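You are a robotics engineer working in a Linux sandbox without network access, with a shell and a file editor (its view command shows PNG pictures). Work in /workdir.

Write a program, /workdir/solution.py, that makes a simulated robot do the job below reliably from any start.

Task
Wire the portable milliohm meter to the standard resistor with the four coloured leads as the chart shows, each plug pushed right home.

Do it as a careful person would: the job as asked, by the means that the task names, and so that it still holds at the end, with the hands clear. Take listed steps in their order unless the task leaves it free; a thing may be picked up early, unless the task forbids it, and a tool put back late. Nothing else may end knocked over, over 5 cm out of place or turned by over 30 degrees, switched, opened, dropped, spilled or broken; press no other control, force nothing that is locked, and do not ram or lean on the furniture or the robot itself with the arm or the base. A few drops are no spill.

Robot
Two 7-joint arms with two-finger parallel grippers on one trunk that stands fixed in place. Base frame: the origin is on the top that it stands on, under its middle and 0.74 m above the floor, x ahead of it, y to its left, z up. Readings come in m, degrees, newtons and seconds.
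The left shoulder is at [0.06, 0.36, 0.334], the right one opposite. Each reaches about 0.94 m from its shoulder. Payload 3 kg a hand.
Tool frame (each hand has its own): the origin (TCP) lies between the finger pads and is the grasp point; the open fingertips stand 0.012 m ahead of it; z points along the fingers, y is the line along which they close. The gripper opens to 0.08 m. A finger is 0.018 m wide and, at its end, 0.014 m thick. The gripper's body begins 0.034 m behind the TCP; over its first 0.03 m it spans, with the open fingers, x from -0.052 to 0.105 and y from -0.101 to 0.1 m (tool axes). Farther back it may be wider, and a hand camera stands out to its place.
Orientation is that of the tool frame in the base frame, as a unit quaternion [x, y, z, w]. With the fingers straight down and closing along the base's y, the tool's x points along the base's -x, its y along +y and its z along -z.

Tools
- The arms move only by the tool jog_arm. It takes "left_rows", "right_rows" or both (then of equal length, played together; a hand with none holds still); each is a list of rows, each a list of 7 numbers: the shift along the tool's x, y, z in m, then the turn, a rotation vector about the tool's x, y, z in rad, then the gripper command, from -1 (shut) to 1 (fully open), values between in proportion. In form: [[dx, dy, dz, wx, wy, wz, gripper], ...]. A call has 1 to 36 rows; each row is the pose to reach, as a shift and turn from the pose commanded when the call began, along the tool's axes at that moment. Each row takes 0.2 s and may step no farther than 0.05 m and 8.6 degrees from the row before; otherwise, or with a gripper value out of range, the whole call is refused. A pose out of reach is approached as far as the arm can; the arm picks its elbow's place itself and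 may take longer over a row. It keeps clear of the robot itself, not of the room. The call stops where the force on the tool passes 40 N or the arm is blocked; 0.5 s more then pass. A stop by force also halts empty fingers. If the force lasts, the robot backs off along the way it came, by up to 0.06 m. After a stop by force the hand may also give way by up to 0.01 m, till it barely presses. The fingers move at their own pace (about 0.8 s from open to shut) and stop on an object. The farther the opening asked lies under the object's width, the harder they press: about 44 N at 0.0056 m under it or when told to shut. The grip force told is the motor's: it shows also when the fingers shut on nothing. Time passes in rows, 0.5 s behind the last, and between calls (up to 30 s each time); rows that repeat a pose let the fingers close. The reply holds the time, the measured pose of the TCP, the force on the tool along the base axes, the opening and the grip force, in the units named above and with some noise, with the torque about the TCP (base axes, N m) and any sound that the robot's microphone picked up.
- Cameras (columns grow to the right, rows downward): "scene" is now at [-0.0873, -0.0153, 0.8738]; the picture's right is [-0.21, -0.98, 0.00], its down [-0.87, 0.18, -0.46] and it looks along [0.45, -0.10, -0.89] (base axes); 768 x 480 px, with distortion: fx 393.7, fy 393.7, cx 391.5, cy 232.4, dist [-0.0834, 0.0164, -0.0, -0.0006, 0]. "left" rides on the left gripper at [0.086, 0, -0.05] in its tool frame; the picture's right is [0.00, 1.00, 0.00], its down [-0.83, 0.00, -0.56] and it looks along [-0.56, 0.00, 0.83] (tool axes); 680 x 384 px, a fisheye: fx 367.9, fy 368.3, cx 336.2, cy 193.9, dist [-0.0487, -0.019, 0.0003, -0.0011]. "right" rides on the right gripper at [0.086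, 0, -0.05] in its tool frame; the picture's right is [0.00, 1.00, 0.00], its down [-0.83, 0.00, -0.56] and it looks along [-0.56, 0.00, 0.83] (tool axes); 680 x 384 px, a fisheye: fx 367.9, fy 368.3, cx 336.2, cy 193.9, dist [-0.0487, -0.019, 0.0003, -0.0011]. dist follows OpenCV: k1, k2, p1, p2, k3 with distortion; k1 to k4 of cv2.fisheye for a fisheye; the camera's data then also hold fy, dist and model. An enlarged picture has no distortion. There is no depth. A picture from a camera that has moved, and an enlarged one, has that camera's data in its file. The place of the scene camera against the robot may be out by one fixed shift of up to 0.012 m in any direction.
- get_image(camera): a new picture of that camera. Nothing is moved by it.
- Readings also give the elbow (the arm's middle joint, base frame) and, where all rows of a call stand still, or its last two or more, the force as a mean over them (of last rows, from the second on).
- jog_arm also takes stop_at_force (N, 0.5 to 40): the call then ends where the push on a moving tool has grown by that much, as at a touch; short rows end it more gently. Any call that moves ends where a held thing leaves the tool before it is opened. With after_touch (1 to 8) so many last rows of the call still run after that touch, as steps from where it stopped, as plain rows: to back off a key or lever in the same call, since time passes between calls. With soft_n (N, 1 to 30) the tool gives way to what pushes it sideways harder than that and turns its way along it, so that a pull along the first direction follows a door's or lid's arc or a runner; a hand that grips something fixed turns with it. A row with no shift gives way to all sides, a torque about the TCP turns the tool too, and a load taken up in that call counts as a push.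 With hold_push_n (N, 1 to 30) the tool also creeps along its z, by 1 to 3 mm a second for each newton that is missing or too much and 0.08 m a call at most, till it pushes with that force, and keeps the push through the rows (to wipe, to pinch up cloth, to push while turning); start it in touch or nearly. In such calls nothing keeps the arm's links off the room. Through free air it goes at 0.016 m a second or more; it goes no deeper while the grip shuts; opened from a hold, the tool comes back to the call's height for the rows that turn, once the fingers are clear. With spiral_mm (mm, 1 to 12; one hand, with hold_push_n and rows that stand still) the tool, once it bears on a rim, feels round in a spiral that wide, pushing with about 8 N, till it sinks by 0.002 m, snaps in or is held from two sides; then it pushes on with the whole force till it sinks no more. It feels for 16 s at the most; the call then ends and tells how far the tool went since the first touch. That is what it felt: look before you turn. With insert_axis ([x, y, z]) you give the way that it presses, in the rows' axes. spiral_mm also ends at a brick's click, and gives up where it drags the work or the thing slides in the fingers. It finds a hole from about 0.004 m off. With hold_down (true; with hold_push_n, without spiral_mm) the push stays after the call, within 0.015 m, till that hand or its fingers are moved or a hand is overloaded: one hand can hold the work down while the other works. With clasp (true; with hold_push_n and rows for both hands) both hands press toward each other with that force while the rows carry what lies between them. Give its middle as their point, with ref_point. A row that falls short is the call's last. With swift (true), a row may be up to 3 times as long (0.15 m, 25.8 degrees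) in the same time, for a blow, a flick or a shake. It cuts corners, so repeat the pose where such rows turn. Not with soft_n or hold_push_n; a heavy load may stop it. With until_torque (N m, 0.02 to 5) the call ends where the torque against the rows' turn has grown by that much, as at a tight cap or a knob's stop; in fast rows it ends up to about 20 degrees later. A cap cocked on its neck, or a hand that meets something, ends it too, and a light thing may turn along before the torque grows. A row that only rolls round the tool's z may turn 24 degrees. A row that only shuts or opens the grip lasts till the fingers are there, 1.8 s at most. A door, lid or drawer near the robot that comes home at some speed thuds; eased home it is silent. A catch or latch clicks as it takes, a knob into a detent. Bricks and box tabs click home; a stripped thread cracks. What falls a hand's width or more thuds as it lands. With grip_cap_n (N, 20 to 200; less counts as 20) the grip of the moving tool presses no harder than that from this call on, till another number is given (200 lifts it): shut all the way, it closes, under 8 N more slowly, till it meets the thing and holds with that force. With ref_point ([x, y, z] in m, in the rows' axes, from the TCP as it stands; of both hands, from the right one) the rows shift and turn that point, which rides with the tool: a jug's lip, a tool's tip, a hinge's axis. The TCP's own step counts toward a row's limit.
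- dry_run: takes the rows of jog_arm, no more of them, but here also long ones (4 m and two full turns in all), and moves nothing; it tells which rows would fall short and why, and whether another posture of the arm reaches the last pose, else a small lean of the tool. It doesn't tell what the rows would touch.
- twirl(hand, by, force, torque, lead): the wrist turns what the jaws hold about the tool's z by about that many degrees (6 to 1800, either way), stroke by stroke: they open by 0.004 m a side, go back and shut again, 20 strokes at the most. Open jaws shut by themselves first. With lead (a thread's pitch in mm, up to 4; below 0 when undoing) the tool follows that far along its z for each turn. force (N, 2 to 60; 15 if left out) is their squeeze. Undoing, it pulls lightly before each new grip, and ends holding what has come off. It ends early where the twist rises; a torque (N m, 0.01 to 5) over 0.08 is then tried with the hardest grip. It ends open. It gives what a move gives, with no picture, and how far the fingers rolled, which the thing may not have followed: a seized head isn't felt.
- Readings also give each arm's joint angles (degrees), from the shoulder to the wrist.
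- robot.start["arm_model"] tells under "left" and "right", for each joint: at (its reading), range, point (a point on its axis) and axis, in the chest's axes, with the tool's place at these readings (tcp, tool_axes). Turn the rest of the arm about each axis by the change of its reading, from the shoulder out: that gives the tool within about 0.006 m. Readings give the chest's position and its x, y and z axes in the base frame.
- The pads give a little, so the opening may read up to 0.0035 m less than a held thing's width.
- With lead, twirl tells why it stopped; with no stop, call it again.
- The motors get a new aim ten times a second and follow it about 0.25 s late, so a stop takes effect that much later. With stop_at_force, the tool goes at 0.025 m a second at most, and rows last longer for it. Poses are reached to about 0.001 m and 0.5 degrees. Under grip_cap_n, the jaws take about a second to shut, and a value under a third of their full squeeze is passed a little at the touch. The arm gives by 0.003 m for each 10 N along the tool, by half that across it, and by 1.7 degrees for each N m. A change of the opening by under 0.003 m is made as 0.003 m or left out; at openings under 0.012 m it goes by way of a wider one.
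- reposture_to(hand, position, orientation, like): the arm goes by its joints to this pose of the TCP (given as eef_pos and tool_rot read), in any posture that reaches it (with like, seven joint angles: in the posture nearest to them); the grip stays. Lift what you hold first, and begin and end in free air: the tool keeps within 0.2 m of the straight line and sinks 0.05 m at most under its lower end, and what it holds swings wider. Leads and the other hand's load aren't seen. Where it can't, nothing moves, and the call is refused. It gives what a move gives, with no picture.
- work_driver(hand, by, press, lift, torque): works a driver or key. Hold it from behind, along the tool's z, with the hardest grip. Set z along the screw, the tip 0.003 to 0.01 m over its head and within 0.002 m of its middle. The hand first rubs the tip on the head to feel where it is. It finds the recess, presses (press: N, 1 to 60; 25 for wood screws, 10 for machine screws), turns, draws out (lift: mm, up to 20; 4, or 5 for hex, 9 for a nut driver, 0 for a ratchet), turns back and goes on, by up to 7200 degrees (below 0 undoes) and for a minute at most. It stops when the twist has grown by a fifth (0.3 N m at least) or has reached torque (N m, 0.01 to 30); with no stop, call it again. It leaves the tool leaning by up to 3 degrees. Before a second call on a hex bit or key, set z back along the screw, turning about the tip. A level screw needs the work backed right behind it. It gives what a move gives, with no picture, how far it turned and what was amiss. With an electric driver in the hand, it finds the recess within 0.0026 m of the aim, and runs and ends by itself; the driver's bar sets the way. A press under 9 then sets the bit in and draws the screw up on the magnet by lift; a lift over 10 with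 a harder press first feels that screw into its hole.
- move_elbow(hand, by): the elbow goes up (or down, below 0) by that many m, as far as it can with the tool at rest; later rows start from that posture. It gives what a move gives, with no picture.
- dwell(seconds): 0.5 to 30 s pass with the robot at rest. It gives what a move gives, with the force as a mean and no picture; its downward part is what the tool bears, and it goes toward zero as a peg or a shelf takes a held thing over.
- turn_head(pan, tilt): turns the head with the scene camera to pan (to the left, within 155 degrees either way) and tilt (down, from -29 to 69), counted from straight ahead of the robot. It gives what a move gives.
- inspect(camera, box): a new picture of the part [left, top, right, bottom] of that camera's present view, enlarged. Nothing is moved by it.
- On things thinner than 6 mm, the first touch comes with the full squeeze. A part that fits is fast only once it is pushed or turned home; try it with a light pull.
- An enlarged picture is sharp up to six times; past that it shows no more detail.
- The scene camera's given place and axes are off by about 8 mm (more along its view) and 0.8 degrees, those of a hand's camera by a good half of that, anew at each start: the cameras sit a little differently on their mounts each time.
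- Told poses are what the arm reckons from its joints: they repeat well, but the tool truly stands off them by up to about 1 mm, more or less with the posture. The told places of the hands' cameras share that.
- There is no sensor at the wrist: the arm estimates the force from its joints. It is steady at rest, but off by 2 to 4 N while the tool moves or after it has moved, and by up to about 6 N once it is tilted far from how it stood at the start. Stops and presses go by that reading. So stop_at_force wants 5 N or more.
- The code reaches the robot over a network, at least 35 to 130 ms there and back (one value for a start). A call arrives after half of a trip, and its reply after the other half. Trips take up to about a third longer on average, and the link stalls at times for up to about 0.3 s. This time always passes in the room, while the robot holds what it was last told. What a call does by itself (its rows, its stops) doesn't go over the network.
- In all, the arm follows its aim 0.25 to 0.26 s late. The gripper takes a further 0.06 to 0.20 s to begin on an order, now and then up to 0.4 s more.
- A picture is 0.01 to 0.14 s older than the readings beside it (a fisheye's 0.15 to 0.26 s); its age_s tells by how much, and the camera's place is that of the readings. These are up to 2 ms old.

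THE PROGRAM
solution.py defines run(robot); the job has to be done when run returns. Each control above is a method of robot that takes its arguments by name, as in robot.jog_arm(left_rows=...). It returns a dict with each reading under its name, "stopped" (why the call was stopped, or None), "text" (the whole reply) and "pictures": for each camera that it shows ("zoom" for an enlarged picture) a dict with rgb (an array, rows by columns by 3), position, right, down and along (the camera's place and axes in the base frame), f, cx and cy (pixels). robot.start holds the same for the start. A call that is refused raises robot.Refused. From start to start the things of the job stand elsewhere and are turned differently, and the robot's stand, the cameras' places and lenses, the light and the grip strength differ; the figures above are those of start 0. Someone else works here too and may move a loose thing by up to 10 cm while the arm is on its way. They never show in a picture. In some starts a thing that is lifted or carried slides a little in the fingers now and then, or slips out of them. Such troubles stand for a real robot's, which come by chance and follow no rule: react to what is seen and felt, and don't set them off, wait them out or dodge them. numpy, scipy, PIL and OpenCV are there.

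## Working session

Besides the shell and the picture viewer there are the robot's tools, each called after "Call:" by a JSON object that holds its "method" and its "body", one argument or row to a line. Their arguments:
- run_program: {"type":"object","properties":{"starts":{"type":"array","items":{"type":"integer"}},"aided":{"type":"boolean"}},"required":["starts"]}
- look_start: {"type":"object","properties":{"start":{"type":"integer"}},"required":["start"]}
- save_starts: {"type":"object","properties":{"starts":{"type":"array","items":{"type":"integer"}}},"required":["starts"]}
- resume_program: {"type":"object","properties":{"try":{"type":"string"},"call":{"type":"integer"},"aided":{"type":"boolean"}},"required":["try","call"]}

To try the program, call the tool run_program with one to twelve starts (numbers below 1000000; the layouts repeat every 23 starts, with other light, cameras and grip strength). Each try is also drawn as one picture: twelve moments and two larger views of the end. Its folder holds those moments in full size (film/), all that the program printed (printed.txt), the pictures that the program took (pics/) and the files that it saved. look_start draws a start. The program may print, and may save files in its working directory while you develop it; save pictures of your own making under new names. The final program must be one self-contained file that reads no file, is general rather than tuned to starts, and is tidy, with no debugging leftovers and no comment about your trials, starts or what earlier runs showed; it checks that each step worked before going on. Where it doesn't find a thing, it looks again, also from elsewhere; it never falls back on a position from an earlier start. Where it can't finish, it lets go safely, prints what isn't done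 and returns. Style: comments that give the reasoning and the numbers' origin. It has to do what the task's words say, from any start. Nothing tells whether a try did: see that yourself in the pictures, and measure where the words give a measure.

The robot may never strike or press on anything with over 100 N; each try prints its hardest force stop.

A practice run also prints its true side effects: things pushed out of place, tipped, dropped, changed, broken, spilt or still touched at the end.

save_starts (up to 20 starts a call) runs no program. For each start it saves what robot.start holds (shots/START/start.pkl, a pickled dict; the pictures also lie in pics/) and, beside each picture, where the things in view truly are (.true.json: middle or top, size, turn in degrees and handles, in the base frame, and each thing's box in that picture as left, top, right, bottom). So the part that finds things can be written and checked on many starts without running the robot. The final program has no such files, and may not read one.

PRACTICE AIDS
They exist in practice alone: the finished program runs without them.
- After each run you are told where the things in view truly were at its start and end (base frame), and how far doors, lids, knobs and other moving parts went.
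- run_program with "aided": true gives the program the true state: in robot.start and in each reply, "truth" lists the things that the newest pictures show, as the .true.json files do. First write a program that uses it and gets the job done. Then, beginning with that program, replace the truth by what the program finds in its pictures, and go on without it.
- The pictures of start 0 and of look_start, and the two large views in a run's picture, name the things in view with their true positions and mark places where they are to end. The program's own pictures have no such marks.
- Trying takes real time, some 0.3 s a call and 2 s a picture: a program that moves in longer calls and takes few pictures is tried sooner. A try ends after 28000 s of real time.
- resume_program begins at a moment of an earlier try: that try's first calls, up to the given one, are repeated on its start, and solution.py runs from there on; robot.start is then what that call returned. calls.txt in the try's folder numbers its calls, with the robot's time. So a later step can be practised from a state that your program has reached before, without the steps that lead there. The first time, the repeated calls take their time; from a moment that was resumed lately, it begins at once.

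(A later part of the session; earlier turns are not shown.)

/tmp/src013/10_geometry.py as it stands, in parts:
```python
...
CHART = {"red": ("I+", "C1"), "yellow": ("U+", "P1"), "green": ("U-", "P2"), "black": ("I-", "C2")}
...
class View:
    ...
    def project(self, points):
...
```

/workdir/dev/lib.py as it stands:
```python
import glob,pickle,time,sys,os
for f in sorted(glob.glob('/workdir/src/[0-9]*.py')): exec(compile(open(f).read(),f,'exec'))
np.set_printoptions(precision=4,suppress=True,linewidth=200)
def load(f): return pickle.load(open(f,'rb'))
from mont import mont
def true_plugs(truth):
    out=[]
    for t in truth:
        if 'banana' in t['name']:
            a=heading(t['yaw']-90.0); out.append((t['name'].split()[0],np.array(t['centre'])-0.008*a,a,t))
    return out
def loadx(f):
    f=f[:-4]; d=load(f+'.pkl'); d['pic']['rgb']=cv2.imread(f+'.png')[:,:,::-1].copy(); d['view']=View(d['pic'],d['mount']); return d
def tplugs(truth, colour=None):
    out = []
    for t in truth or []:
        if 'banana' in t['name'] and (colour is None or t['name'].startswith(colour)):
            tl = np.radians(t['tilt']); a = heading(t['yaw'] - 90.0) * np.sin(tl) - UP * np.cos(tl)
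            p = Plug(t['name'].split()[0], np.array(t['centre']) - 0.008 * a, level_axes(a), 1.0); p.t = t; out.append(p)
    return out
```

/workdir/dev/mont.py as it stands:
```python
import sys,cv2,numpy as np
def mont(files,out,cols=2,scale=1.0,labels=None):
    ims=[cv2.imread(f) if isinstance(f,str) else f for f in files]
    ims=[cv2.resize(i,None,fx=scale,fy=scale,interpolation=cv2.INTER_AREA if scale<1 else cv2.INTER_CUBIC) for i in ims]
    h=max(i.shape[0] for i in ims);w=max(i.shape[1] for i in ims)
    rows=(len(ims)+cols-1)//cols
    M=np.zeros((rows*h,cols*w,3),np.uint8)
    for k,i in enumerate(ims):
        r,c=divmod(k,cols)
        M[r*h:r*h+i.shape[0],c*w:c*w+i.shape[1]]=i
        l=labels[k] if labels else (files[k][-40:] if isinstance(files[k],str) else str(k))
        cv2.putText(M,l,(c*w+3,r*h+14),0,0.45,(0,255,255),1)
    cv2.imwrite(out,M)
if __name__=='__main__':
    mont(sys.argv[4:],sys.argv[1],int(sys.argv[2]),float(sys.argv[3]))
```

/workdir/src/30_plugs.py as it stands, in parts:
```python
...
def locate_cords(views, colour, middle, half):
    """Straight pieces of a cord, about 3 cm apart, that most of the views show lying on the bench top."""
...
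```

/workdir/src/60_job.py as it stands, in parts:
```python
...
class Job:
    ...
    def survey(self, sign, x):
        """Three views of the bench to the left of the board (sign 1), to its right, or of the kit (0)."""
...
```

```bash
cd /workdir && grep -v "dry_\|survey/get\|^      T\|calibrate/get" runs/021_start5/printed.txt | sed 's/; the commanded.*//; s/ w=[0-9]*//' | cut -c1-210 | awk 'NR>16' | head -150
```

```text
#23 calibrate/jog_ t=35.1 r 12  [0.3458, -0.1661, 0.2235] F [-0.2, 0.4, 4.1] w 0.0801 q [35, -23, 2, 159, -9, 50, -47] 
#26 calibrate/jog_ t=38.4 r 12  [0.3722, -0.1441, 0.1839] F [1.0, 0.1, 0.6] w 0.0801 q [52, -14, -18, 159, -8, 35, -140] 
#29 calibrate/jog_ t=40.2 r 5  [0.315, -0.2066, 0.1987] F [1.7, -0.1, 1.0] w 0.0801 q [52, -9, -30, 149, 11, 75, -163] 
#31 calibrate/jog_ t=41.8 r 4  [0.3148, -0.2062, 0.3184] F [0.8, 0.4, 0.7] w 0.0801 q [53, -23, -29, 141, 7, 94, -152] 
#32 rest/repo t=46.2 r 0  [0.2119, -0.6863, 0.3336] F [1.2, 1.4, 0.6] w 0.0801 q [-63, -20, -2, 137, 0, 83, 0] 
CAL [ 0.0008 -0.0043 -0.002   0.004   0.0014 -0.0114] {'meter': array([ 0.266 , -0.1001,  0.0813]), 'resistor': array([ 0.2663, -0.3105,  0.1588])} [8, 5, 5, 6]
#33 survey/repo t=49.1 l 0  [0.5034, 0.2286, 0.3003] F [2.6, 2.3, 1.5] w 0.0801 q [1, 21, 12, 98, 8, 113, 14] 
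#34 survey/jog_ t=49.9 l 1  [0.5025, 0.2304, 0.3011] F [2.9, 1.2, 1.9] w 0.0801 q [1, 20, 12, 98, 8, 113, 14] 
#36 survey/jog_ t=51.6 l 3  [0.3997, 0.3004, 0.3212] F [2.3, 1.8, 1.2] w 0.0801 q [-2, -7, 9, 128, 6, 101, 5] 
#38 survey/jog_ t=53.3 l 4  [0.3977, 0.1588, 0.3204] F [1.8, 2.0, 1.6] w 0.0801 q [6, -1, 17, 121, 15, 100, 20] 
SURVEY 1 0.31 [('red', [0.291, 0.213, 0.006], 10, 0.77), ('red', [0.287, 0.253, 0.006], 10, 0.77), ('yellow', [0.095, 0.217, 0.006], 30, 0.77), ('yellow', [0.118, 0.183, 0.006], 30, 0.76)]
TOW Drag Plug 14.5 [0.291 0.213 0.006] right 0.0 0.0
#40 rest/repo t=56.7 l 0  [0.2122, 0.6869, 0.3339] F [1.1, 0.8, 0.1] w 0.0801 q [-63, -20, -2, 137, 0, 83, 1] 
#41 approach/jog_ t=60.3 r 14  [0.3582, -0.2593, 0.2122] F [0.4, -1.2, 1.5] w 0.0301 q [-15, -28, 34, 160, 21, 58, -2] 
#42 approach/jog_ t=63.7 r 14  [0.2916, 0.2174, 0.2099] F [1.3, 0.3, 0.4] w 0.0301 q [20, 33, 54, 108, -32, 56, -1] 
#44 approach/jog_ t=70.3 r 8 {'stop_at_force': 15.0} [0.2909, 0.2166, 0.0648] F [3.0, 1.8, 1.2] w 0.0301 q [28, 46, 42, 108, -45, 44, 6] 
#45 /insp t=70.3 x045_right_
TRUE [([0.28, 0.254, 0.006], -84.0, 90), ([0.284, 0.214, 0.006], -84.0, 90)]
#46 look_closely/insp t=70.3 x046_right_look_closely
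WAY 90.0
#47 drag/jog_ t=72.0 r 2  [0.291, 0.2164, 0.0645] F [3.4, 1.6, 1.2] w 0.0 q [28, 46, 42, 108, -45, 44, 6] 
#48 drag/jog_ t=73.2 r 3  [0.2921, 0.2186, 0.036] F [2.7, 0.8, 1.5] w 0.0 q [30, 50, 40, 106, -46, 42, 6] 
#49 drag/jog_ t=76.9 r 16 {'stop_at_force': 5.0} [0.2911, 0.2184, 0.0242] F [1.8, -1.5, 5.0] w 0.0 q [31, 51, 38, 106, -47, 41, 7] ["stopped in row 16 (right hand): the force on the tool changed by as much as w
#50 drag/jog_ t=79.8 r 11 {'hold_push_n': 5.0} [0.2913, 0.2685, 0.0244] F [3.2, 0.1, 2.7] w 0.0 q [37, 56, 38, 94, -45, 47, 5] 
#51 lift/jog_ t=81.4 r 5  [0.2909, 0.268, 0.0487] F [1.7, 1.8, 0.9] w 0.0 q [36, 54, 39, 95, -44, 48, 5] 
#52 lift/jog_ t=83.4 r 7  [0.2922, 0.2685, 0.2808] F [0.5, 0.8, 1.1] w 0.0 q [28, 35, 52, 92, -29, 68, -3] 
#53 /get_ t=83.4 x053_right_
TRUE [([0.281, 0.268, 0.006], -87.0, 90), ([0.283, 0.228, 0.006], -84.0, 90)]
#54 rest/repo t=87.0 r 0  [0.2117, -0.6857, 0.3342] F [2.9, 1.9, -0.1] w 0.0 q [-63, -20, -2, 137, 0, 83, 0] 
#55 survey/repo t=89.6 l 0  [0.503, 0.2284, 0.3012] F [1.7, 2.7, 1.7] w 0.0801 q [1, 20, 12, 98, 8, 113, 14] 
#56 survey/jog_ t=90.4 l 1  [0.5034, 0.2305, 0.3003] F [1.8, 2.4, 2.4] w 0.0801 q [1, 21, 12, 98, 8, 113, 14] 
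#58 survey/jog_ t=92.5 l 3  [0.3996, 0.2996, 0.3214] F [1.5, 0.9, 1.1] w 0.0801 q [-3, -7, 10, 127, 5, 102, 5] 
#60 survey/jog_ t=94.9 l 4  [0.3984, 0.1598, 0.321] F [2.2, 1.7, 1.5] w 0.0801 q [5, -1, 18, 121, 15, 100, 19] 
SURVEY 1 0.31 [('red', [0.286, 0.268, 0.006], 0, 0.97), ('red', [0.289, 0.227, 0.006], 10, 0.79), ('yellow', [0.097, 0.218, 0.006], 30, 0.8), ('yellow', [0.117, 0.183, 0.006], 30, 0.71)]
#62 rest/repo t=98.8 l 0  [0.2132, 0.6858, 0.3336] F [1.0, 1.2, -0.5] w 0.0801 q [-63, -20, -2, 137, -1, 83, 1] 
#63 survey/repo t=101.7 r 0  [0.5036, -0.6102, 0.3008] F [0.7, -1.1, 2.0] w 0.0 q [4, 30, -32, 89, -9, 111, -30] 
#64 survey/jog_ t=103.0 r 1  [0.5031, -0.611, 0.3008] F [1.0, -0.5, 2.3] w 0.0794 q [4, 30, -32, 89, -9, 111, -30] 
#66 survey/jog_ t=104.5 r 3  [0.3984, -0.5408, 0.3218] F [1.7, -0.7, 1.7] w 0.0794 q [12, -3, -32, 123, -15, 100, -17] 
#68 survey/jog_ t=106.0 r 4  [0.3987, -0.6806, 0.3205] F [2.6, 0.9, 2.0] w 0.0794 q [2, 10, -38, 110, -18, 96, -34] 
SURVEY -1 0.31 [('green', [0.265, -0.636, 0.006], -10, 0.81), ('green', [0.261, -0.676, 0.006], -10, 0.8), ('black', [0.18, -0.602, 0.006], 0, 0.78), ('black', [0.182, -0.562, 0.006], 0, 0.68)]
#70 survey/repo t=109.6 r 0  [0.5034, -0.1913, 0.3011] F [1.1, -1.0, 1.0] w 0.0794 q [3, 22, 14, 96, 10, 112, 18] 
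#71 survey/jog_ t=111.2 r 1  [0.5037, -0.19, 0.301] F [0.9, -1.5, 1.1] w 0.0794 q [3, 22, 14, 95, 10, 113, 18] 
#73 survey/jog_ t=112.7 r 3  [0.3982, -0.1202, 0.3217] F [0.7, -1.1, 0.9] w 0.0794 q [8, 1, 19, 118, 17, 99, 23] 
#75 survey/jog_ t=114.2 r 4  [0.3985, -0.2609, 0.3212] F [0.9, 2.1, 2.3] w 0.0794 q [0, -6, 11, 126, 8, 101, 9] 
SURVEY 0 0.31 []
#77 rest/repo t=117.2 r 0  [0.2119, -0.6861, 0.3336] F [1.2, 1.3, -0.5] w 0.0794 q [-63, -20, -2, 137, -1, 83, 1] 
#78 survey/repo t=120.4 l 0  [0.614, 0.2292, 0.3006] F [1.3, 3.0, 1.0] w 0.0801 q [1, 46, 16, 58, 3, 128, 17] 
#79 survey/jog_ t=121.2 l 1  [0.6131, 0.2295, 0.3011] F [1.5, 2.3, 0.4] w 0.0801 q [0, 45, 16, 59, 3, 128, 18] 
#81 survey/jog_ t=122.6 l 3  [0.5079, 0.3, 0.3208] F [1.5, 1.7, 2.0] w 0.0801 q [-8, 12, 14, 105, 2, 105, 7] 
#83 survey/jog_ t=124.9 l 4  [0.5094, 0.16, 0.3213] F [1.5, 2.3, 0.9] w 0.0801 q [1, 17, 20, 98, 9, 105, 21] 
SURVEY 1 0.42 [('red', [0.285, 0.27, 0.006], 0, 0.96), ('red', [0.288, 0.228, 0.006], 10, 0.78)]
#85 survey/repo t=127.4 l 0  [0.4135, 0.2296, 0.301] F [2.1, 2.5, 2.2] w 0.0801 q [-3, 6, 17, 118, 10, 107, 13] 
#86 survey/jog_ t=128.2 l 1  [0.4136, 0.2297, 0.301] F [1.9, 2.4, 2.1] w 0.0801 q [-3, 6, 17, 118, 10, 107, 13] 
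#88 survey/jog_ t=130.3 l 3  [0.3088, 0.298, 0.322] F [1.2, 1.3, 0.8] w 0.0801 q [-7, -24, 15, 143, 9, 102, 3] 
#90 survey/jog_ t=132.6 l 4  [0.3094, 0.1607, 0.3208] F [1.7, 1.4, 1.7] w 0.0801 q [0, -17, 25, 136, 22, 99, 18] 
SURVEY 1 0.22 [('red', [0.287, 0.267, 0.006], 0, 0.97), ('red', [0.29, 0.227, 0.006], 10, 0.76), ('yellow', [0.097, 0.218, 0.006], 30, 0.79), ('yellow', [0.117, 0.183, 0.006], 30, 0.78)]
TOW Grasp Cord 22.6 [0.312 0.296 0.006] right 0.0 0.0
#92 rest/repo t=135.6 l 0  [0.2124, 0.6877, 0.3342] F [1.0, 0.9, 0.5] w 0.0801 q [-63, -20, -2, 137, 0, 83, 0] 
#93 approach/jog_ t=140.2 r 19  [0.3378, -0.1728, 0.2121] F [2.1, -0.2, 1.8] w 0.0301 q [2, -26, 36, 159, 12, 52, -42] 
#94 approach/jog_ t=144.6 r 19  [0.3138, 0.2956, 0.211] F [0.7, 0.3, 0.8] w 0.0301 q [34, 44, 45, 86, -33, 64, -129] 
#96 approach/jog_ t=151.7 r 8 {'stop_at_force': 15.0} [0.3113, 0.2957, 0.0528] F [0.0, -0.3, 0.7] w 0.0301 q [39, 57, 38, 86, -41, 51, -126] 
#97 /insp t=151.7 x097_right_
TRUE [([0.093, 0.215, 0.006], -59.0, 90), ([0.114, 0.18, 0.006], -59.0, 90)]
#98 take/jog_ t=153.0 r 3  [0.3114, 0.2957, 0.0312] F [1.3, 1.0, 1.5] w 0.0241 q [40, 59, 36, 85, -42, 50, -125] 
#99 take/jog_ t=154.4 r 4 {'stop_at_force': 8.0} [0.3119, 0.2959, 0.0156] F [-0.3, -1.5, 7.4] w 0.0241 q [41, 61, 36, 84, -42, 49, -125] 
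#100 take/jog_ t=155.8 r 2  [0.3127, 0.2951, 0.0157] F [2.2, -1.7, 7.5] w 0.0024 q [41, 61, 35, 84, -42, 49, -125] 
#101 lay_down/jog_ t=158.7 r 11  [0.3544, 0.2604, 0.2072] F [1.5, 1.1, 2.1] w 0.0024 q [24, 44, 52, 91, -38, 64, -174] 
#103 lay_down/jog_ t=166.3 r 9 {'stop_at_force': 15.0} [0.3544, 0.2605, 0.0362] F [1.1, 1.2, 0.8] w 0.0021 q [30, 59, 42, 90, -48, 50, -170] 
#104 lay_down/jog_ t=168.2 r 5 {'stop_at_force': 6.0} [0.3553, 0.2605, 0.0184] F [1.7, 1.6, 3.9] w 0.0 q [31, 61, 41, 88, -48, 50, -170] ["stopped in row 5 (right hand): the force on the tool changed by as much
#105 let_go/jog_ t=169.6 r 2  [0.3554, 0.2606, 0.0174] F [2.0, 1.1, 3.1] w 0.022 q [31, 61, 41, 88, -48, 50, -170] 
#106 let_go/jog_ t=170.4 r 1  [0.3543, 0.2601, 0.0576] F [1.0, 2.5, 0.6] w 0.022 q [29, 57, 43, 91, -46, 52, -171] 
#107 lift/jog_ t=172.3 r 6  [0.3551, 0.26, 0.0827] F [1.5, 0.1, -0.1] w 0.022 q [28, 54, 45, 91, -45, 54, -172] 
#108 lift/jog_ t=174.2 r 6  [0.3543, 0.2599, 0.2798] F [0.9, 2.0, 0.5] w 0.022 q [23, 40, 55, 87, -34, 71, -177] 
#109 /get_ t=174.2 x109_right_
TRUE [([0.152, 0.256, 0.006], 88.0, 90), ([0.166, 0.16, 0.006], 111.0, 90)]
#110 survey/repo t=177.7 r 0  [0.5944, -0.4485, 0.2562] F [-0.4, -1.3, 1.5] w 0.022 q [9, 31, -14, 88, -14, 103, -60] ['the right wrist leant on something, up to 16 N', 'heard: thud, thud', 'stopped (right hand
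#111 survey/dwel t=178.8 None
#112 rest/repo t=179.9 r 0  [0.5911, -0.451, 0.2556] F [0.2, 0.1, 2.5] w 0.022 q [9, 30, -14, 89, -13, 103, -58] ['the right wrist leant on something, up to 49 N', 'stopped (right hand): the arm was blocked (ha
#113 rest/dwel t=181.0 None
#114 survey/repo t=183.6 r 0  [0.5036, -0.1905, 0.3008] F [1.6, -1.7, 0.9] w 0.022 q [3, 22, 14, 95, 10, 113, 18] 
#115 survey/jog_ t=184.9 r 1  [0.5027, -0.1907, 0.3011] F [1.6, -1.0, 0.6] w 0.0801 q [3, 22, 14, 96, 10, 112, 18] 
#117 survey/jog_ t=187.1 r 3  [0.3997, -0.1198, 0.3215] F [3.0, -1.4, 0.8] w 0.0801 q [8, 2, 18, 118, 17, 99, 23] 
#119 survey/jog_ t=188.6 r 4  [0.3988, -0.261, 0.3213] F [2.1, 0.3, 3.5] w 0.0801 q [1, -6, 10, 127, 9, 101, 9] 
SURVEY 0 0.31 []
#121 survey/repo t=191.3 r 0  [0.5863, -0.461, 0.3356] F [1.9, -0.3, 0.4] w 0.0801 q [-6, 30, -6, 76, 1, 119, -14] ['the right wrist leant on something, up to 69 N', 'stopped (right hand): the arm was blocked
#122 survey/jog_ t=192.4 r 4  [0.5941, -0.4899, 0.332] F [2.2, 0.2, 2.3] w 0.0801 q [-6, 33, -7, 72, -4, 120, -13] ['the right wrist leant on something, up to 21 N', 'stopped in row 3 (right hand): the arm was 
#123 survey/repo t=194.3 r 0  [0.4132, -0.6104, 0.3007] F [1.6, -0.4, 0.5] w 0.0801 q [-4, 12, -22, 111, -18, 105, -25] 
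#124 survey/jog_ t=195.1 r 1  [0.4138, -0.6101, 0.3007] F [1.7, -0.3, 0.3] w 0.0801 q [-4, 12, -22, 111, -18, 105, -25] 
#126 survey/jog_ t=196.4 r 3  [0.309, -0.5401, 0.3214] F [1.1, -1.9, 2.4] w 0.0801 q [-3, -18, -20, 138, -20, 99, -16] 
#128 survey/jog_ t=197.9 r 4  [0.3082, -0.681, 0.3217] F [0.8, 0.2, 0.4] w 0.0801 q [-10, -4, -29, 125, -26, 94, -31] 
SURVEY -1 0.22 [('green', [0.268, -0.635, 0.006], -10, 0.84), ('green', [0.261, -0.675, 0.006], -10, 0.79), ('black', [0.18, -0.561, 0.006], 0, 0.82), ('black', [0.179, -0.602, 0.006], 0, 0.81)]
#130 rest/repo t=200.8 r 0  [0.2129, -0.6861, 0.334] F [2.2, 0.2, 1.6] w 0.0801 q [-63, -20, -2, 137, 0, 83, 1] 
#131 survey/repo t=203.8 l 0  [0.6135, 0.2299, 0.301] F [2.0, 2.0, 1.7] w 0.0801 q [1, 45, 15, 59, 3, 128, 17] 
#132 survey/jog_ t=204.7 l 1  [0.6134, 0.2301, 0.3009] F [2.2, 2.0, 1.5] w 0.0801 q [1, 45, 15, 59, 3, 128, 17] 
#134 survey/jog_ t=206.2 l 3  [0.5077, 0.2994, 0.3216] F [2.5, 1.9, 0.5] w 0.0801 q [-7, 12, 13, 105, 2, 106, 7] 
#136 survey/jog_ t=207.7 l 4  [0.5095, 0.1585, 0.3212] F [1.5, 2.8, 0.7] w 0.0801 q [2, 18, 19, 98, 9, 105, 21] 
SURVEY 1 0.42 [('red', [0.281, 0.219, 0.006], 10, 0.84), ('red', [0.275, 0.268, 0.006], 10, 0.76), ('yellow', [0.164, 0.16, 0.006], 20, 0.71), ('yellow', [0.156, 0.254, 0.006], 0, 0.55)]
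#138 survey/repo t=209.7 l 0  [0.4136, 0.2302, 0.3012] F [2.2, 2.2, 2.0] w 0.0801 q [-2, 6, 16, 118, 10, 107, 13] 
#139 survey/jog_ t=210.5 l 1  [0.4132, 0.2292, 0.301] F [1.9, 2.3, 1.4] w 0.0801 q [-2, 5, 16, 119, 10, 107, 13] 
#141 survey/jog_ t=212.6 l 3  [0.3096, 0.2983, 0.3218] F [2.0, 2.0, 1.7] w 0.0801 q [-7, -23, 15, 143, 9, 102, 3] 
#143 survey/jog_ t=214.9 l 4  [0.3086, 0.1605, 0.3207] F [1.5, 0.6, 1.2] w 0.0801 q [0, -17, 25, 136, 22, 99, 17] 
SURVEY 1 0.22 [('red', [0.286, 0.22, 0.006], 10, 0.88), ('red', [0.28, 0.269, 0.006], 0, 0.73), ('yellow', [0.159, 0.254, 0.006], 0, 0.76), ('yellow', [0.172, 0.163, 0.006], 20, 0.75)]
#145 rest/repo t=217.9 l 0  [0.2118, 0.6872, 0.3336] F [1.3, 1.0, 0.0] w 0.0801 q [-63, -20, -2, 137, -1, 83, 1] 
#146 survey/repo t=221.8 r 0  [0.6138, -0.1906, 0.3008] F [1.5, 0.5, 1.2] w 0.0801 q [4, 48, 16, 54, 5, 128, 21] 
#147 survey/jog_ t=222.7 r 1  [0.6127, -0.1905, 0.3009] F [1.5, 0.2, 1.1] w 0.0801 q [4, 48, 16, 55, 5, 128, 21] 
#149 survey/jog_ t=224.2 r 3  [0.5086, -0.1207, 0.3212] F [2.4, 0.3, 0.7] w 0.0801 q [6, 20, 19, 95, 11, 105, 25] 
#151 survey/jog_ t=225.7 r 4  [0.5102, -0.2602, 0.3215] F [2.3, 0.0, 0.9] w 0.0801 q [-3, 13, 13, 103, 5, 106, 11] 
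SURVEY 0 0.42 []
#153 survey/repo t=227.4 r 0  [0.4132, -0.1903, 0.301] F [2.8, -1.1, -0.2] w 0.0801 q [2, 7, 17, 116, 13, 106, 17] 
#154 survey/jog_ t=228.3 r 1  [0.4132, -0.1904, 0.3009] F [2.8, -1.5, 0.1] w 0.0801 q [1, 7, 17, 117, 14, 106, 17] 
#156 survey/jog_ t=229.6 r 3  [0.3084, -0.1204, 0.3217] F [0.8, -0.2, 0.6] w 0.0801 q [2, -14, 28, 133, 24, 98, 22] 
#158 survey/jog_ t=231.3 r 4  [0.3096, -0.2611, 0.3205] F [0.3, 1.1, 1.0] w 0.0801 q [-4, -22, 17, 142, 13, 101, 7] 
SURVEY 0 0.22 []
Setback the black lead could not be reached
#160 lift/jog_ t=233.5 l 6  [0.2121, 0.6865, 0.3588] F [0.4, 1.9, -1.5] w 0.0801 q [-62, -21, -2, 134, -1, 87, 1] 
#161 lift/jog_ t=234.5 l 2  [0.2122, 0.6865, 0.3587] F [0.6, 1.9, -1.4] w 0.0801 q [-62, -21, -2, 134, -1, 87, 1] 
#162 lift/jog_ t=236.3 r 6  [0.3097, -0.2607, 0.3454] F [1.0, 0.5, 1.1] w 0.0801 q [-4, -24, 16, 139, 12, 105, 7] 
#163 lift/jog_ t=237.4 r 2  [0.3098, -0.2608, 0.3452] F [1.0, 0.6, 1.0] w 0.0801 q [-4, -24, 16, 139, 12, 105, 7] 
#164 rest/repo t=238.3 l 0  [0.2122, 0.6871, 0.3344] F [0.1, 2.0, 0.5] w 0.0801 q [-62, -20, -3, 137, -1, 83, 1] 
#165 survey/repo t=240.6 r 0  [0.5026, -0.6112, 0.3007] F [1.6, 0.2, 1.0] w 0.0801 q [4, 30, -32, 89, -9, 111, -31] 
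#166 survey/jog_ t=241.4 r 1  [0.504, -0.6097, 0.3008] F [1.1, -0.4, 1.1] w 0.0801 q [4, 30, -32, 89, -9, 111, -31] 
#168 survey/jog_ t=243.5 r 3  [0.4002, -0.5401, 0.322] F [2.1, 0.2, 1.8] w 0.0801 q [12, -3, -32, 122, -15, 100, -16] 
#170 survey/jog_ t=245.8 r 4  [0.3985, -0.6804, 0.3201] F [1.7, 1.4, 2.2] w 0.0801 q [3, 10, -38, 110, -18, 96, -34] 
SURVEY -1 0.31 [('green', [0.267, -0.635, 0.006], -10, 0.79), ('green', [0.262, -0.675, 0.006], -10, 0.76), ('black', [0.182, -0.602, 0.006], 0, 0.81), ('black', [0.184, -0.562, 0.006], 0, 0.73)]
TOW Drag Plug 10.1 [ 0.262 -0.675  0.006] right 0.0 0.0
#172 approach/jog_ t=250.2 r 16  [0.2616, -0.6701, 0.2091] F [1.3, 0.5, 1.8] w 0.0297 q [1, -36, -62, 157, -42, 51, -117] 
#174 approach/jog_ t=256.7 r 8 {'stop_at_force': 15.0} [0.2611, -0.6708, 0.0644] F [2.8, 1.2, 1.2] w 0.0297 q [55, -20, -124, 156, -54, 21, -108] 
#175 /insp t=256.7 x175_right_
TRUE [([0.262, -0.634, 0.006], -99.0, 90), ([0.255, -0.673, 0.006], -99.0, 90)]
#176 look_closely/insp t=256.7 x176_right_look_closely
WAY 90.0
#177 drag/jog_ t=258.3 r 2  [0.2609, -0.6709, 0.0645] F [2.8, 1.2, 0.9] w 0.0 q [55, -20, -124, 156, -55, 21, -108] 
#178 drag/jog_ t=259.6 r 3  [0.2624, -0.6711, 0.0365] F [1.1, 2.1, 2.6] w 0.0 q [64, -26, -136, 153, -66, 19, -100] 
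#179 drag/jog_ t=263.1 r 16 {'stop_at_force': 5.0} [0.2629, -0.6702, 0.0242] F [1.2, 0.6, 2.9] w 0.0 q [67, -28, -138, 152, -70, 20, -96] ["stopped in row 14 (right hand): the force on the tool changed by as mu
#180 drag/jog_ t=265.9 r 11 {'hold_push_n': 5.0} [0.2629, -0.6198, 0.0205] F [0.8, -0.3, 2.0] w 0.0 q [70, -26, -139, 156, -79, 17, -84] 
#181 lift/jog_ t=267.6 r 5  [0.2622, -0.6205, 0.0461] F [1.1, -0.3, 0.9] w 0.0 q [63, -20, -131, 160, -68, 16, -94] 
#182 lift/jog_ t=270.2 r 7  [0.2679, -0.6283, 0.2801] F [1.3, -0.1, 2.2] w 0.0 q [-4, -49, -48, 157, -38, 66, -112] 
#183 /get_ t=270.2 x183_right_
TRUE [([0.268, -0.603, 0.006], -106.0, 90), ([0.255, -0.668, 0.006], -100.0, 90)]
WALL 330 SIM 270.2
                                                                                                                                                                                                                  
```

View /workdir/runs/021_start5/film.png

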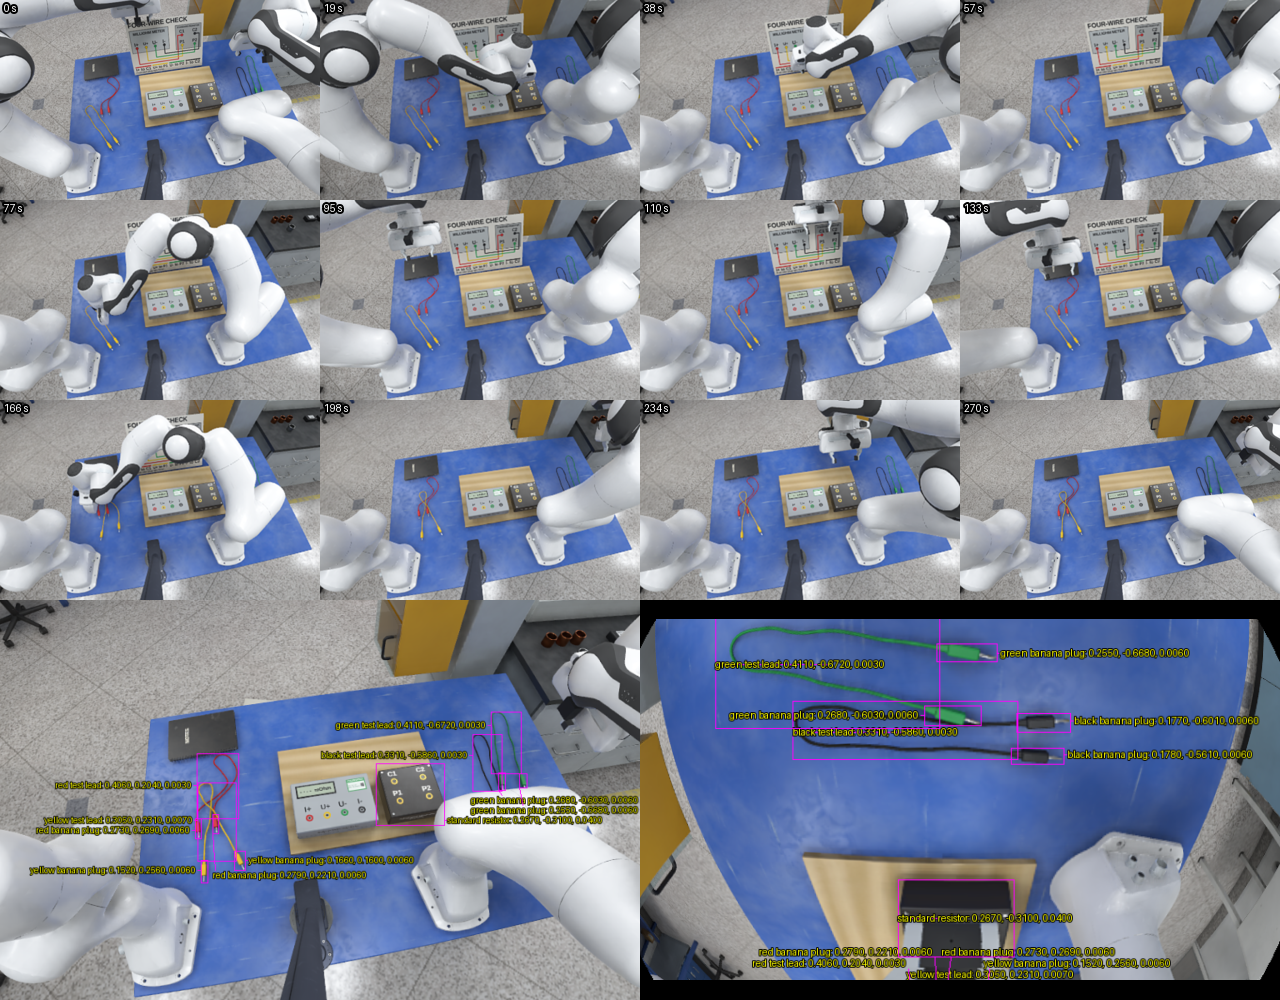

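```bash
cd /workdir && for s in 2 4; do grep "^TOW\|^TRUE\|^WAY\|^Setb\|take/\|lay_down/jog\|let_go\|hold_push\|leant" runs/021_start$s/printed.txt | sed 's/; the commanded.*//; s/ t=[0-9.]* w=[0-9]*//; s/ q \[[^]]*\]//' | cut -c1-130; echo; done; ls runs/021_start4/x*_.png; python3 dev/mont.py /tmp/m.png 2 0.8 $(ls runs/021_start4/x*_.png | sed -n '3,4p')
```

```text
#69 survey/repo r 0  [0.609, -0.4778, 0.3076] F [3.0, 0.7, 3.8] w 0.08 ['the right wrist leant on something, up to 18 N', 'stopped
#70 survey/jog_ r 1  [0.6099, -0.4725, 0.3054] F [3.9, -1.3, 3.5] w 0.08 ['the right wrist leant on something, up to 10 N', 'stopp
Setback the red lead could not be reached
TOW Grasp Cord 15.2 [0.349 0.537 0.006] left 0.0 0.0
TRUE [([0.165, 0.418, 0.006], -61.0, 90), ([0.185, 0.383, 0.006], -61.0, 90)]
#103 take/jog_ l 3  [0.3492, 0.5379, 0.0312] F [-0.5, 0.2, -0.2] w 0.0241 
#104 take/jog_ l 4 {'stop_at_force': 8.0} [0.3493, 0.5369, 0.0127] F [-0.3, 0.2, 0.9] w 0.0241 
#105 take/jog_ l 2  [0.3492, 0.537, 0.0127] F [0.0, 0.7, 0.7] w 0.0026 
#106 lay_down/jog_ l 14  [0.431, 0.3736, 0.2098] F [0.9, 0.7, -0.9] w 0.0026 
#108 lay_down/jog_ l 9 {'stop_at_force': 15.0} [0.3908, 0.3742, 0.0359] F [-0.6, 1.0, 1.1] w 0.0026 
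#109 lay_down/jog_ l 4 {'stop_at_force': 6.0} [0.3921, 0.3737, 0.0266] F [-0.2, -0.3, 0.5] w 0.0026 ["stopped in row 4 (left hand)
#110 let_go/jog_ l 2  [0.3921, 0.3737, 0.0266] F [-0.1, -0.4, 0.5] w 0.0215 
#111 let_go/jog_ l 1  [0.3915, 0.3737, 0.0674] F [1.9, 0.6, -1.3] w 0.0215 
TRUE [([0.352, 0.385, 0.01], 67.0, 94), ([0.281, 0.411, 0.006], 52.0, 90)]
TOW Grasp Cord 17.7 [ 0.371 -0.351  0.006] right 0.0 0.0
TRUE [([0.161, -0.408, 0.006], -63.0, 90), ([0.179, -0.443, 0.006], -63.0, 90)]
#128 take/jog_ r 3  [0.3715, -0.3507, 0.0305] F [0.5, -0.5, 0.1] w 0.0244 
#129 take/jog_ r 4 {'stop_at_force': 8.0} [0.3716, -0.3506, 0.0134] F [0.2, -0.3, 1.5] w 0.0244 
#130 take/jog_ r 2  [0.3718, -0.3506, 0.0134] F [0.4, -0.3, 1.9] w 0.0029 
#131 lay_down/jog_ r 20  [0.4419, -0.4646, 0.2097] F [1.3, 1.3, 2.1] w 0.0029 
#133 lay_down/jog_ r 9 {'stop_at_force': 15.0} [0.4412, -0.4634, 0.0361] F [1.2, 0.1, 1.2] w 0.0029 
#134 lay_down/jog_ r 5 {'stop_at_force': 6.0} [0.4423, -0.4633, 0.0163] F [1.3, 1.7, 2.3] w 0.0029 
#135 let_go/jog_ r 2  [0.4423, -0.4633, 0.0164] F [1.3, 1.7, 2.3] w 0.022 
#136 let_go/jog_ r 1  [0.4431, -0.4628, 0.0563] F [1.0, 2.5, 1.9] w 0.022 
TRUE [([0.285, -0.346, 0.008], -18.0, 94), ([0.337, -0.372, 0.014], 95.0, 101)]
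TOW Drag Plug 9.5 [ 0.32  -0.563  0.006] right 0.0 0.0
TRUE [([0.317, -0.522, 0.006], -94.0, 90), ([0.314, -0.562, 0.006], -94.0, 90)]
WAY 90.0
#155 drag/jog_ r 11 {'hold_push_n': 5.0} [0.3213, -0.5076, 0.0241] F [1.0, -1.4, 4.9] w 0.0 
TRUE [([0.318, -0.51, 0.006], -96.0, 90), ([0.314, -0.547, 0.006], -96.0, 90)]

TOW Drag Plug 13.3 [0.253 0.267 0.006] right 0.0 0.0
TRUE [([0.24, 0.303, 0.006], -79.0, 90), ([0.247, 0.264, 0.006], -79.0, 90)]
WAY 60.0
#48 drag/jog_ r 10 {'hold_push_n': 5.0} [0.2829, 0.3124, 0.022] F [-1.0, -1.1, 0.0] w 0.0 
TRUE [([0.244, 0.315, 0.006], -83.0, 90), ([0.253, 0.273, 0.006], -83.0, 90)]
TOW Grasp Cord 19.2 [0.4   0.243 0.006] left 0.0 0.0
TRUE [([0.142, 0.273, 0.006], -89.0, 90), ([0.139, 0.234, 0.006], -93.0, 90)]
#64 take/jog_ l 3  [0.4003, 0.2433, 0.0304] F [0.2, -1.2, 0.5] w 0.0242 
#65 take/jog_ l 4 {'stop_at_force': 8.0} [0.4001, 0.2439, 0.0132] F [1.4, -0.7, 0.8] w 0.0242 
#66 take/jog_ l 2  [0.4, 0.2439, 0.0132] F [1.4, -0.8, 0.7] w 0.0025 
#67 lay_down/jog_ l 6  [0.4214, 0.2659, 0.2098] F [1.0, -0.9, -0.6] w 0.0025 
#69 lay_down/jog_ l 9 {'stop_at_force': 15.0} [0.3913, 0.2742, 0.0362] F [1.5, 0.4, 0.0] w 0.0025 
#70 lay_down/jog_ l 5 {'stop_at_force': 6.0} [0.3915, 0.2739, 0.0163] F [1.1, -0.9, 2.6] w 0.0025 
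#71 let_go/jog_ l 2  [0.3917, 0.2737, 0.0166] F [1.8, -0.8, 0.4] w 0.0216 
#72 let_go/jog_ l 1  [0.3919, 0.2738, 0.0562] F [1.0, -0.8, 0.2] w 0.0216 
TRUE [([0.414, 0.299, 0.036], -105.0, 4), ([0.447, 0.257, 0.032], -85.0, 10)]
TOW Grasp Cord 15.9 [ 0.409 -0.669  0.006] right 0.0 0.0
TRUE [([0.228, -0.52, 0.006], -114.0, 90), ([0.211, -0.555, 0.006], -116.0, 90)]
#88 take/jog_ r 3  [0.409, -0.6689, 0.0304] F [1.5, -1.3, 1.7] w 0.0242 
#89 take/jog_ r 4 {'stop_at_force': 8.0} [0.4093, -0.6684, 0.0134] F [-0.1, 1.6, 2.2] w 0.0242 
#90 take/jog_ r 2  [0.4093, -0.6685, 0.0135] F [-0.1, 1.5, 2.3] w 0.003 
#91 lay_down/jog_ r 12  [0.4217, -0.627, 0.2102] F [-0.6, -1.8, -0.1] w 0.0028 
#92 lay_down/jog_ r 11  [0.4438, -0.563, 0.2099] F [-0.7, -1.5, -0.6] w 0.0028 
#94 lay_down/jog_ r 9 {'stop_at_force': 15.0} [0.4432, -0.5632, 0.0353] F [1.1, 0.3, 1.9] w 0.0028 
#95 lay_down/jog_ r 4 {'stop_at_force': 6.0} [0.4442, -0.5637, 0.0163] F [-0.5, 0.1, 1.2] w 0.0028 
#96 let_go/jog_ r 2  [0.4442, -0.5636, 0.0163] F [-0.5, 0.1, 1.2] w 0.0219 
#97 let_go/jog_ r 1  [0.4435, -0.5637, 0.0566] F [-0.2, -0.1, -0.6] w 0.0219 
TRUE [([0.292, -0.554, 0.006], 45.0, 90), ([0.374, -0.599, 0.007], -91.0, 90)]
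#124 survey/repo r 0  [0.613, -0.5488, 0.3026] F [1.5, 2.6, -1.6] w 0.08 ['the right wrist leant on something, up to 18 N', 'stopp
#125 survey/jog_ r 1  [0.6137, -0.5551, 0.3026] F [1.3, 1.8, -1.1] w 0.08 ['the right wrist leant on something, up to 14 N', 'stop
TOW Drag Plug 13.1 [ 0.408 -0.63   0.006] right 0.0 0.0
TRUE [([0.4, -0.633, 0.006], 0.0, 89), ([0.412, -0.641, 0.007], -2.0, 84)]
Setback the green plug is not where it was seen

runs/021_start4/x043_right_.png
runs/021_start4/x051_right_.png
runs/021_start4/x063_left_.png
runs/021_start4/x075_left_.png
runs/021_start4/x087_right_.png
runs/021_start4/x100_right_.png
runs/021_start4/x166_right_.png
```

View /tmp/m.png

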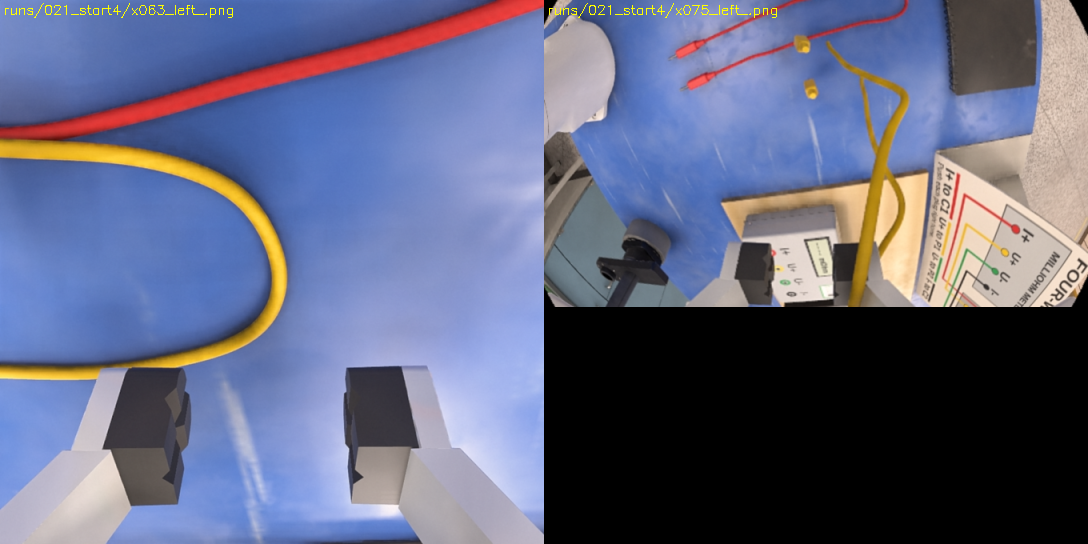

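```bash
cd /workdir/dev && cat > t14.py <<'E'
from lib import *
ims=[]
for r,ks in (('021_start5',(0,2)),('021_start2',(0,)),('013_start21',(-1,)),('013_start19',(6,)),('013_start10',(7,))):
    fs=sorted(glob.glob('../runs/'+r+'/x*survey.png'))
    if r=='013_start19': fs=[f for f in fs if 'right' in f]; ks=(0,)
    for k in ks:
        D=[loadx(f) for f in fs[3*k:][:3]]; V=[d['view'] for d in D]
        v=V[0]; mid=v.origin-v.axes[:,2]*v.origin[2]/v.axes[2,2]-[0.05,0,0]
        im=v.rgb[:,:,::-1].astype(np.uint8).copy(); t0=time.time()
        for c,col in zip(CHART,((255,0,255),(0,128,255),(0,255,0),(255,255,255))):
            for p in locate_cords(V,c,mid,(0.27,0.33)):
                a,b=v.project([p.middle+0.012*p.axes[:,1],p.middle-0.012*p.axes[:,1]]).round().astype(int); cv2.line(im,tuple(map(int,a)),tuple(map(int,b)),col,1+(p.score>0.6))
        ims.append(im[:300])
mont(ims,'/tmp/m.png',2,1.0)
E
python3 t14.py
```

```text
(no output)
```

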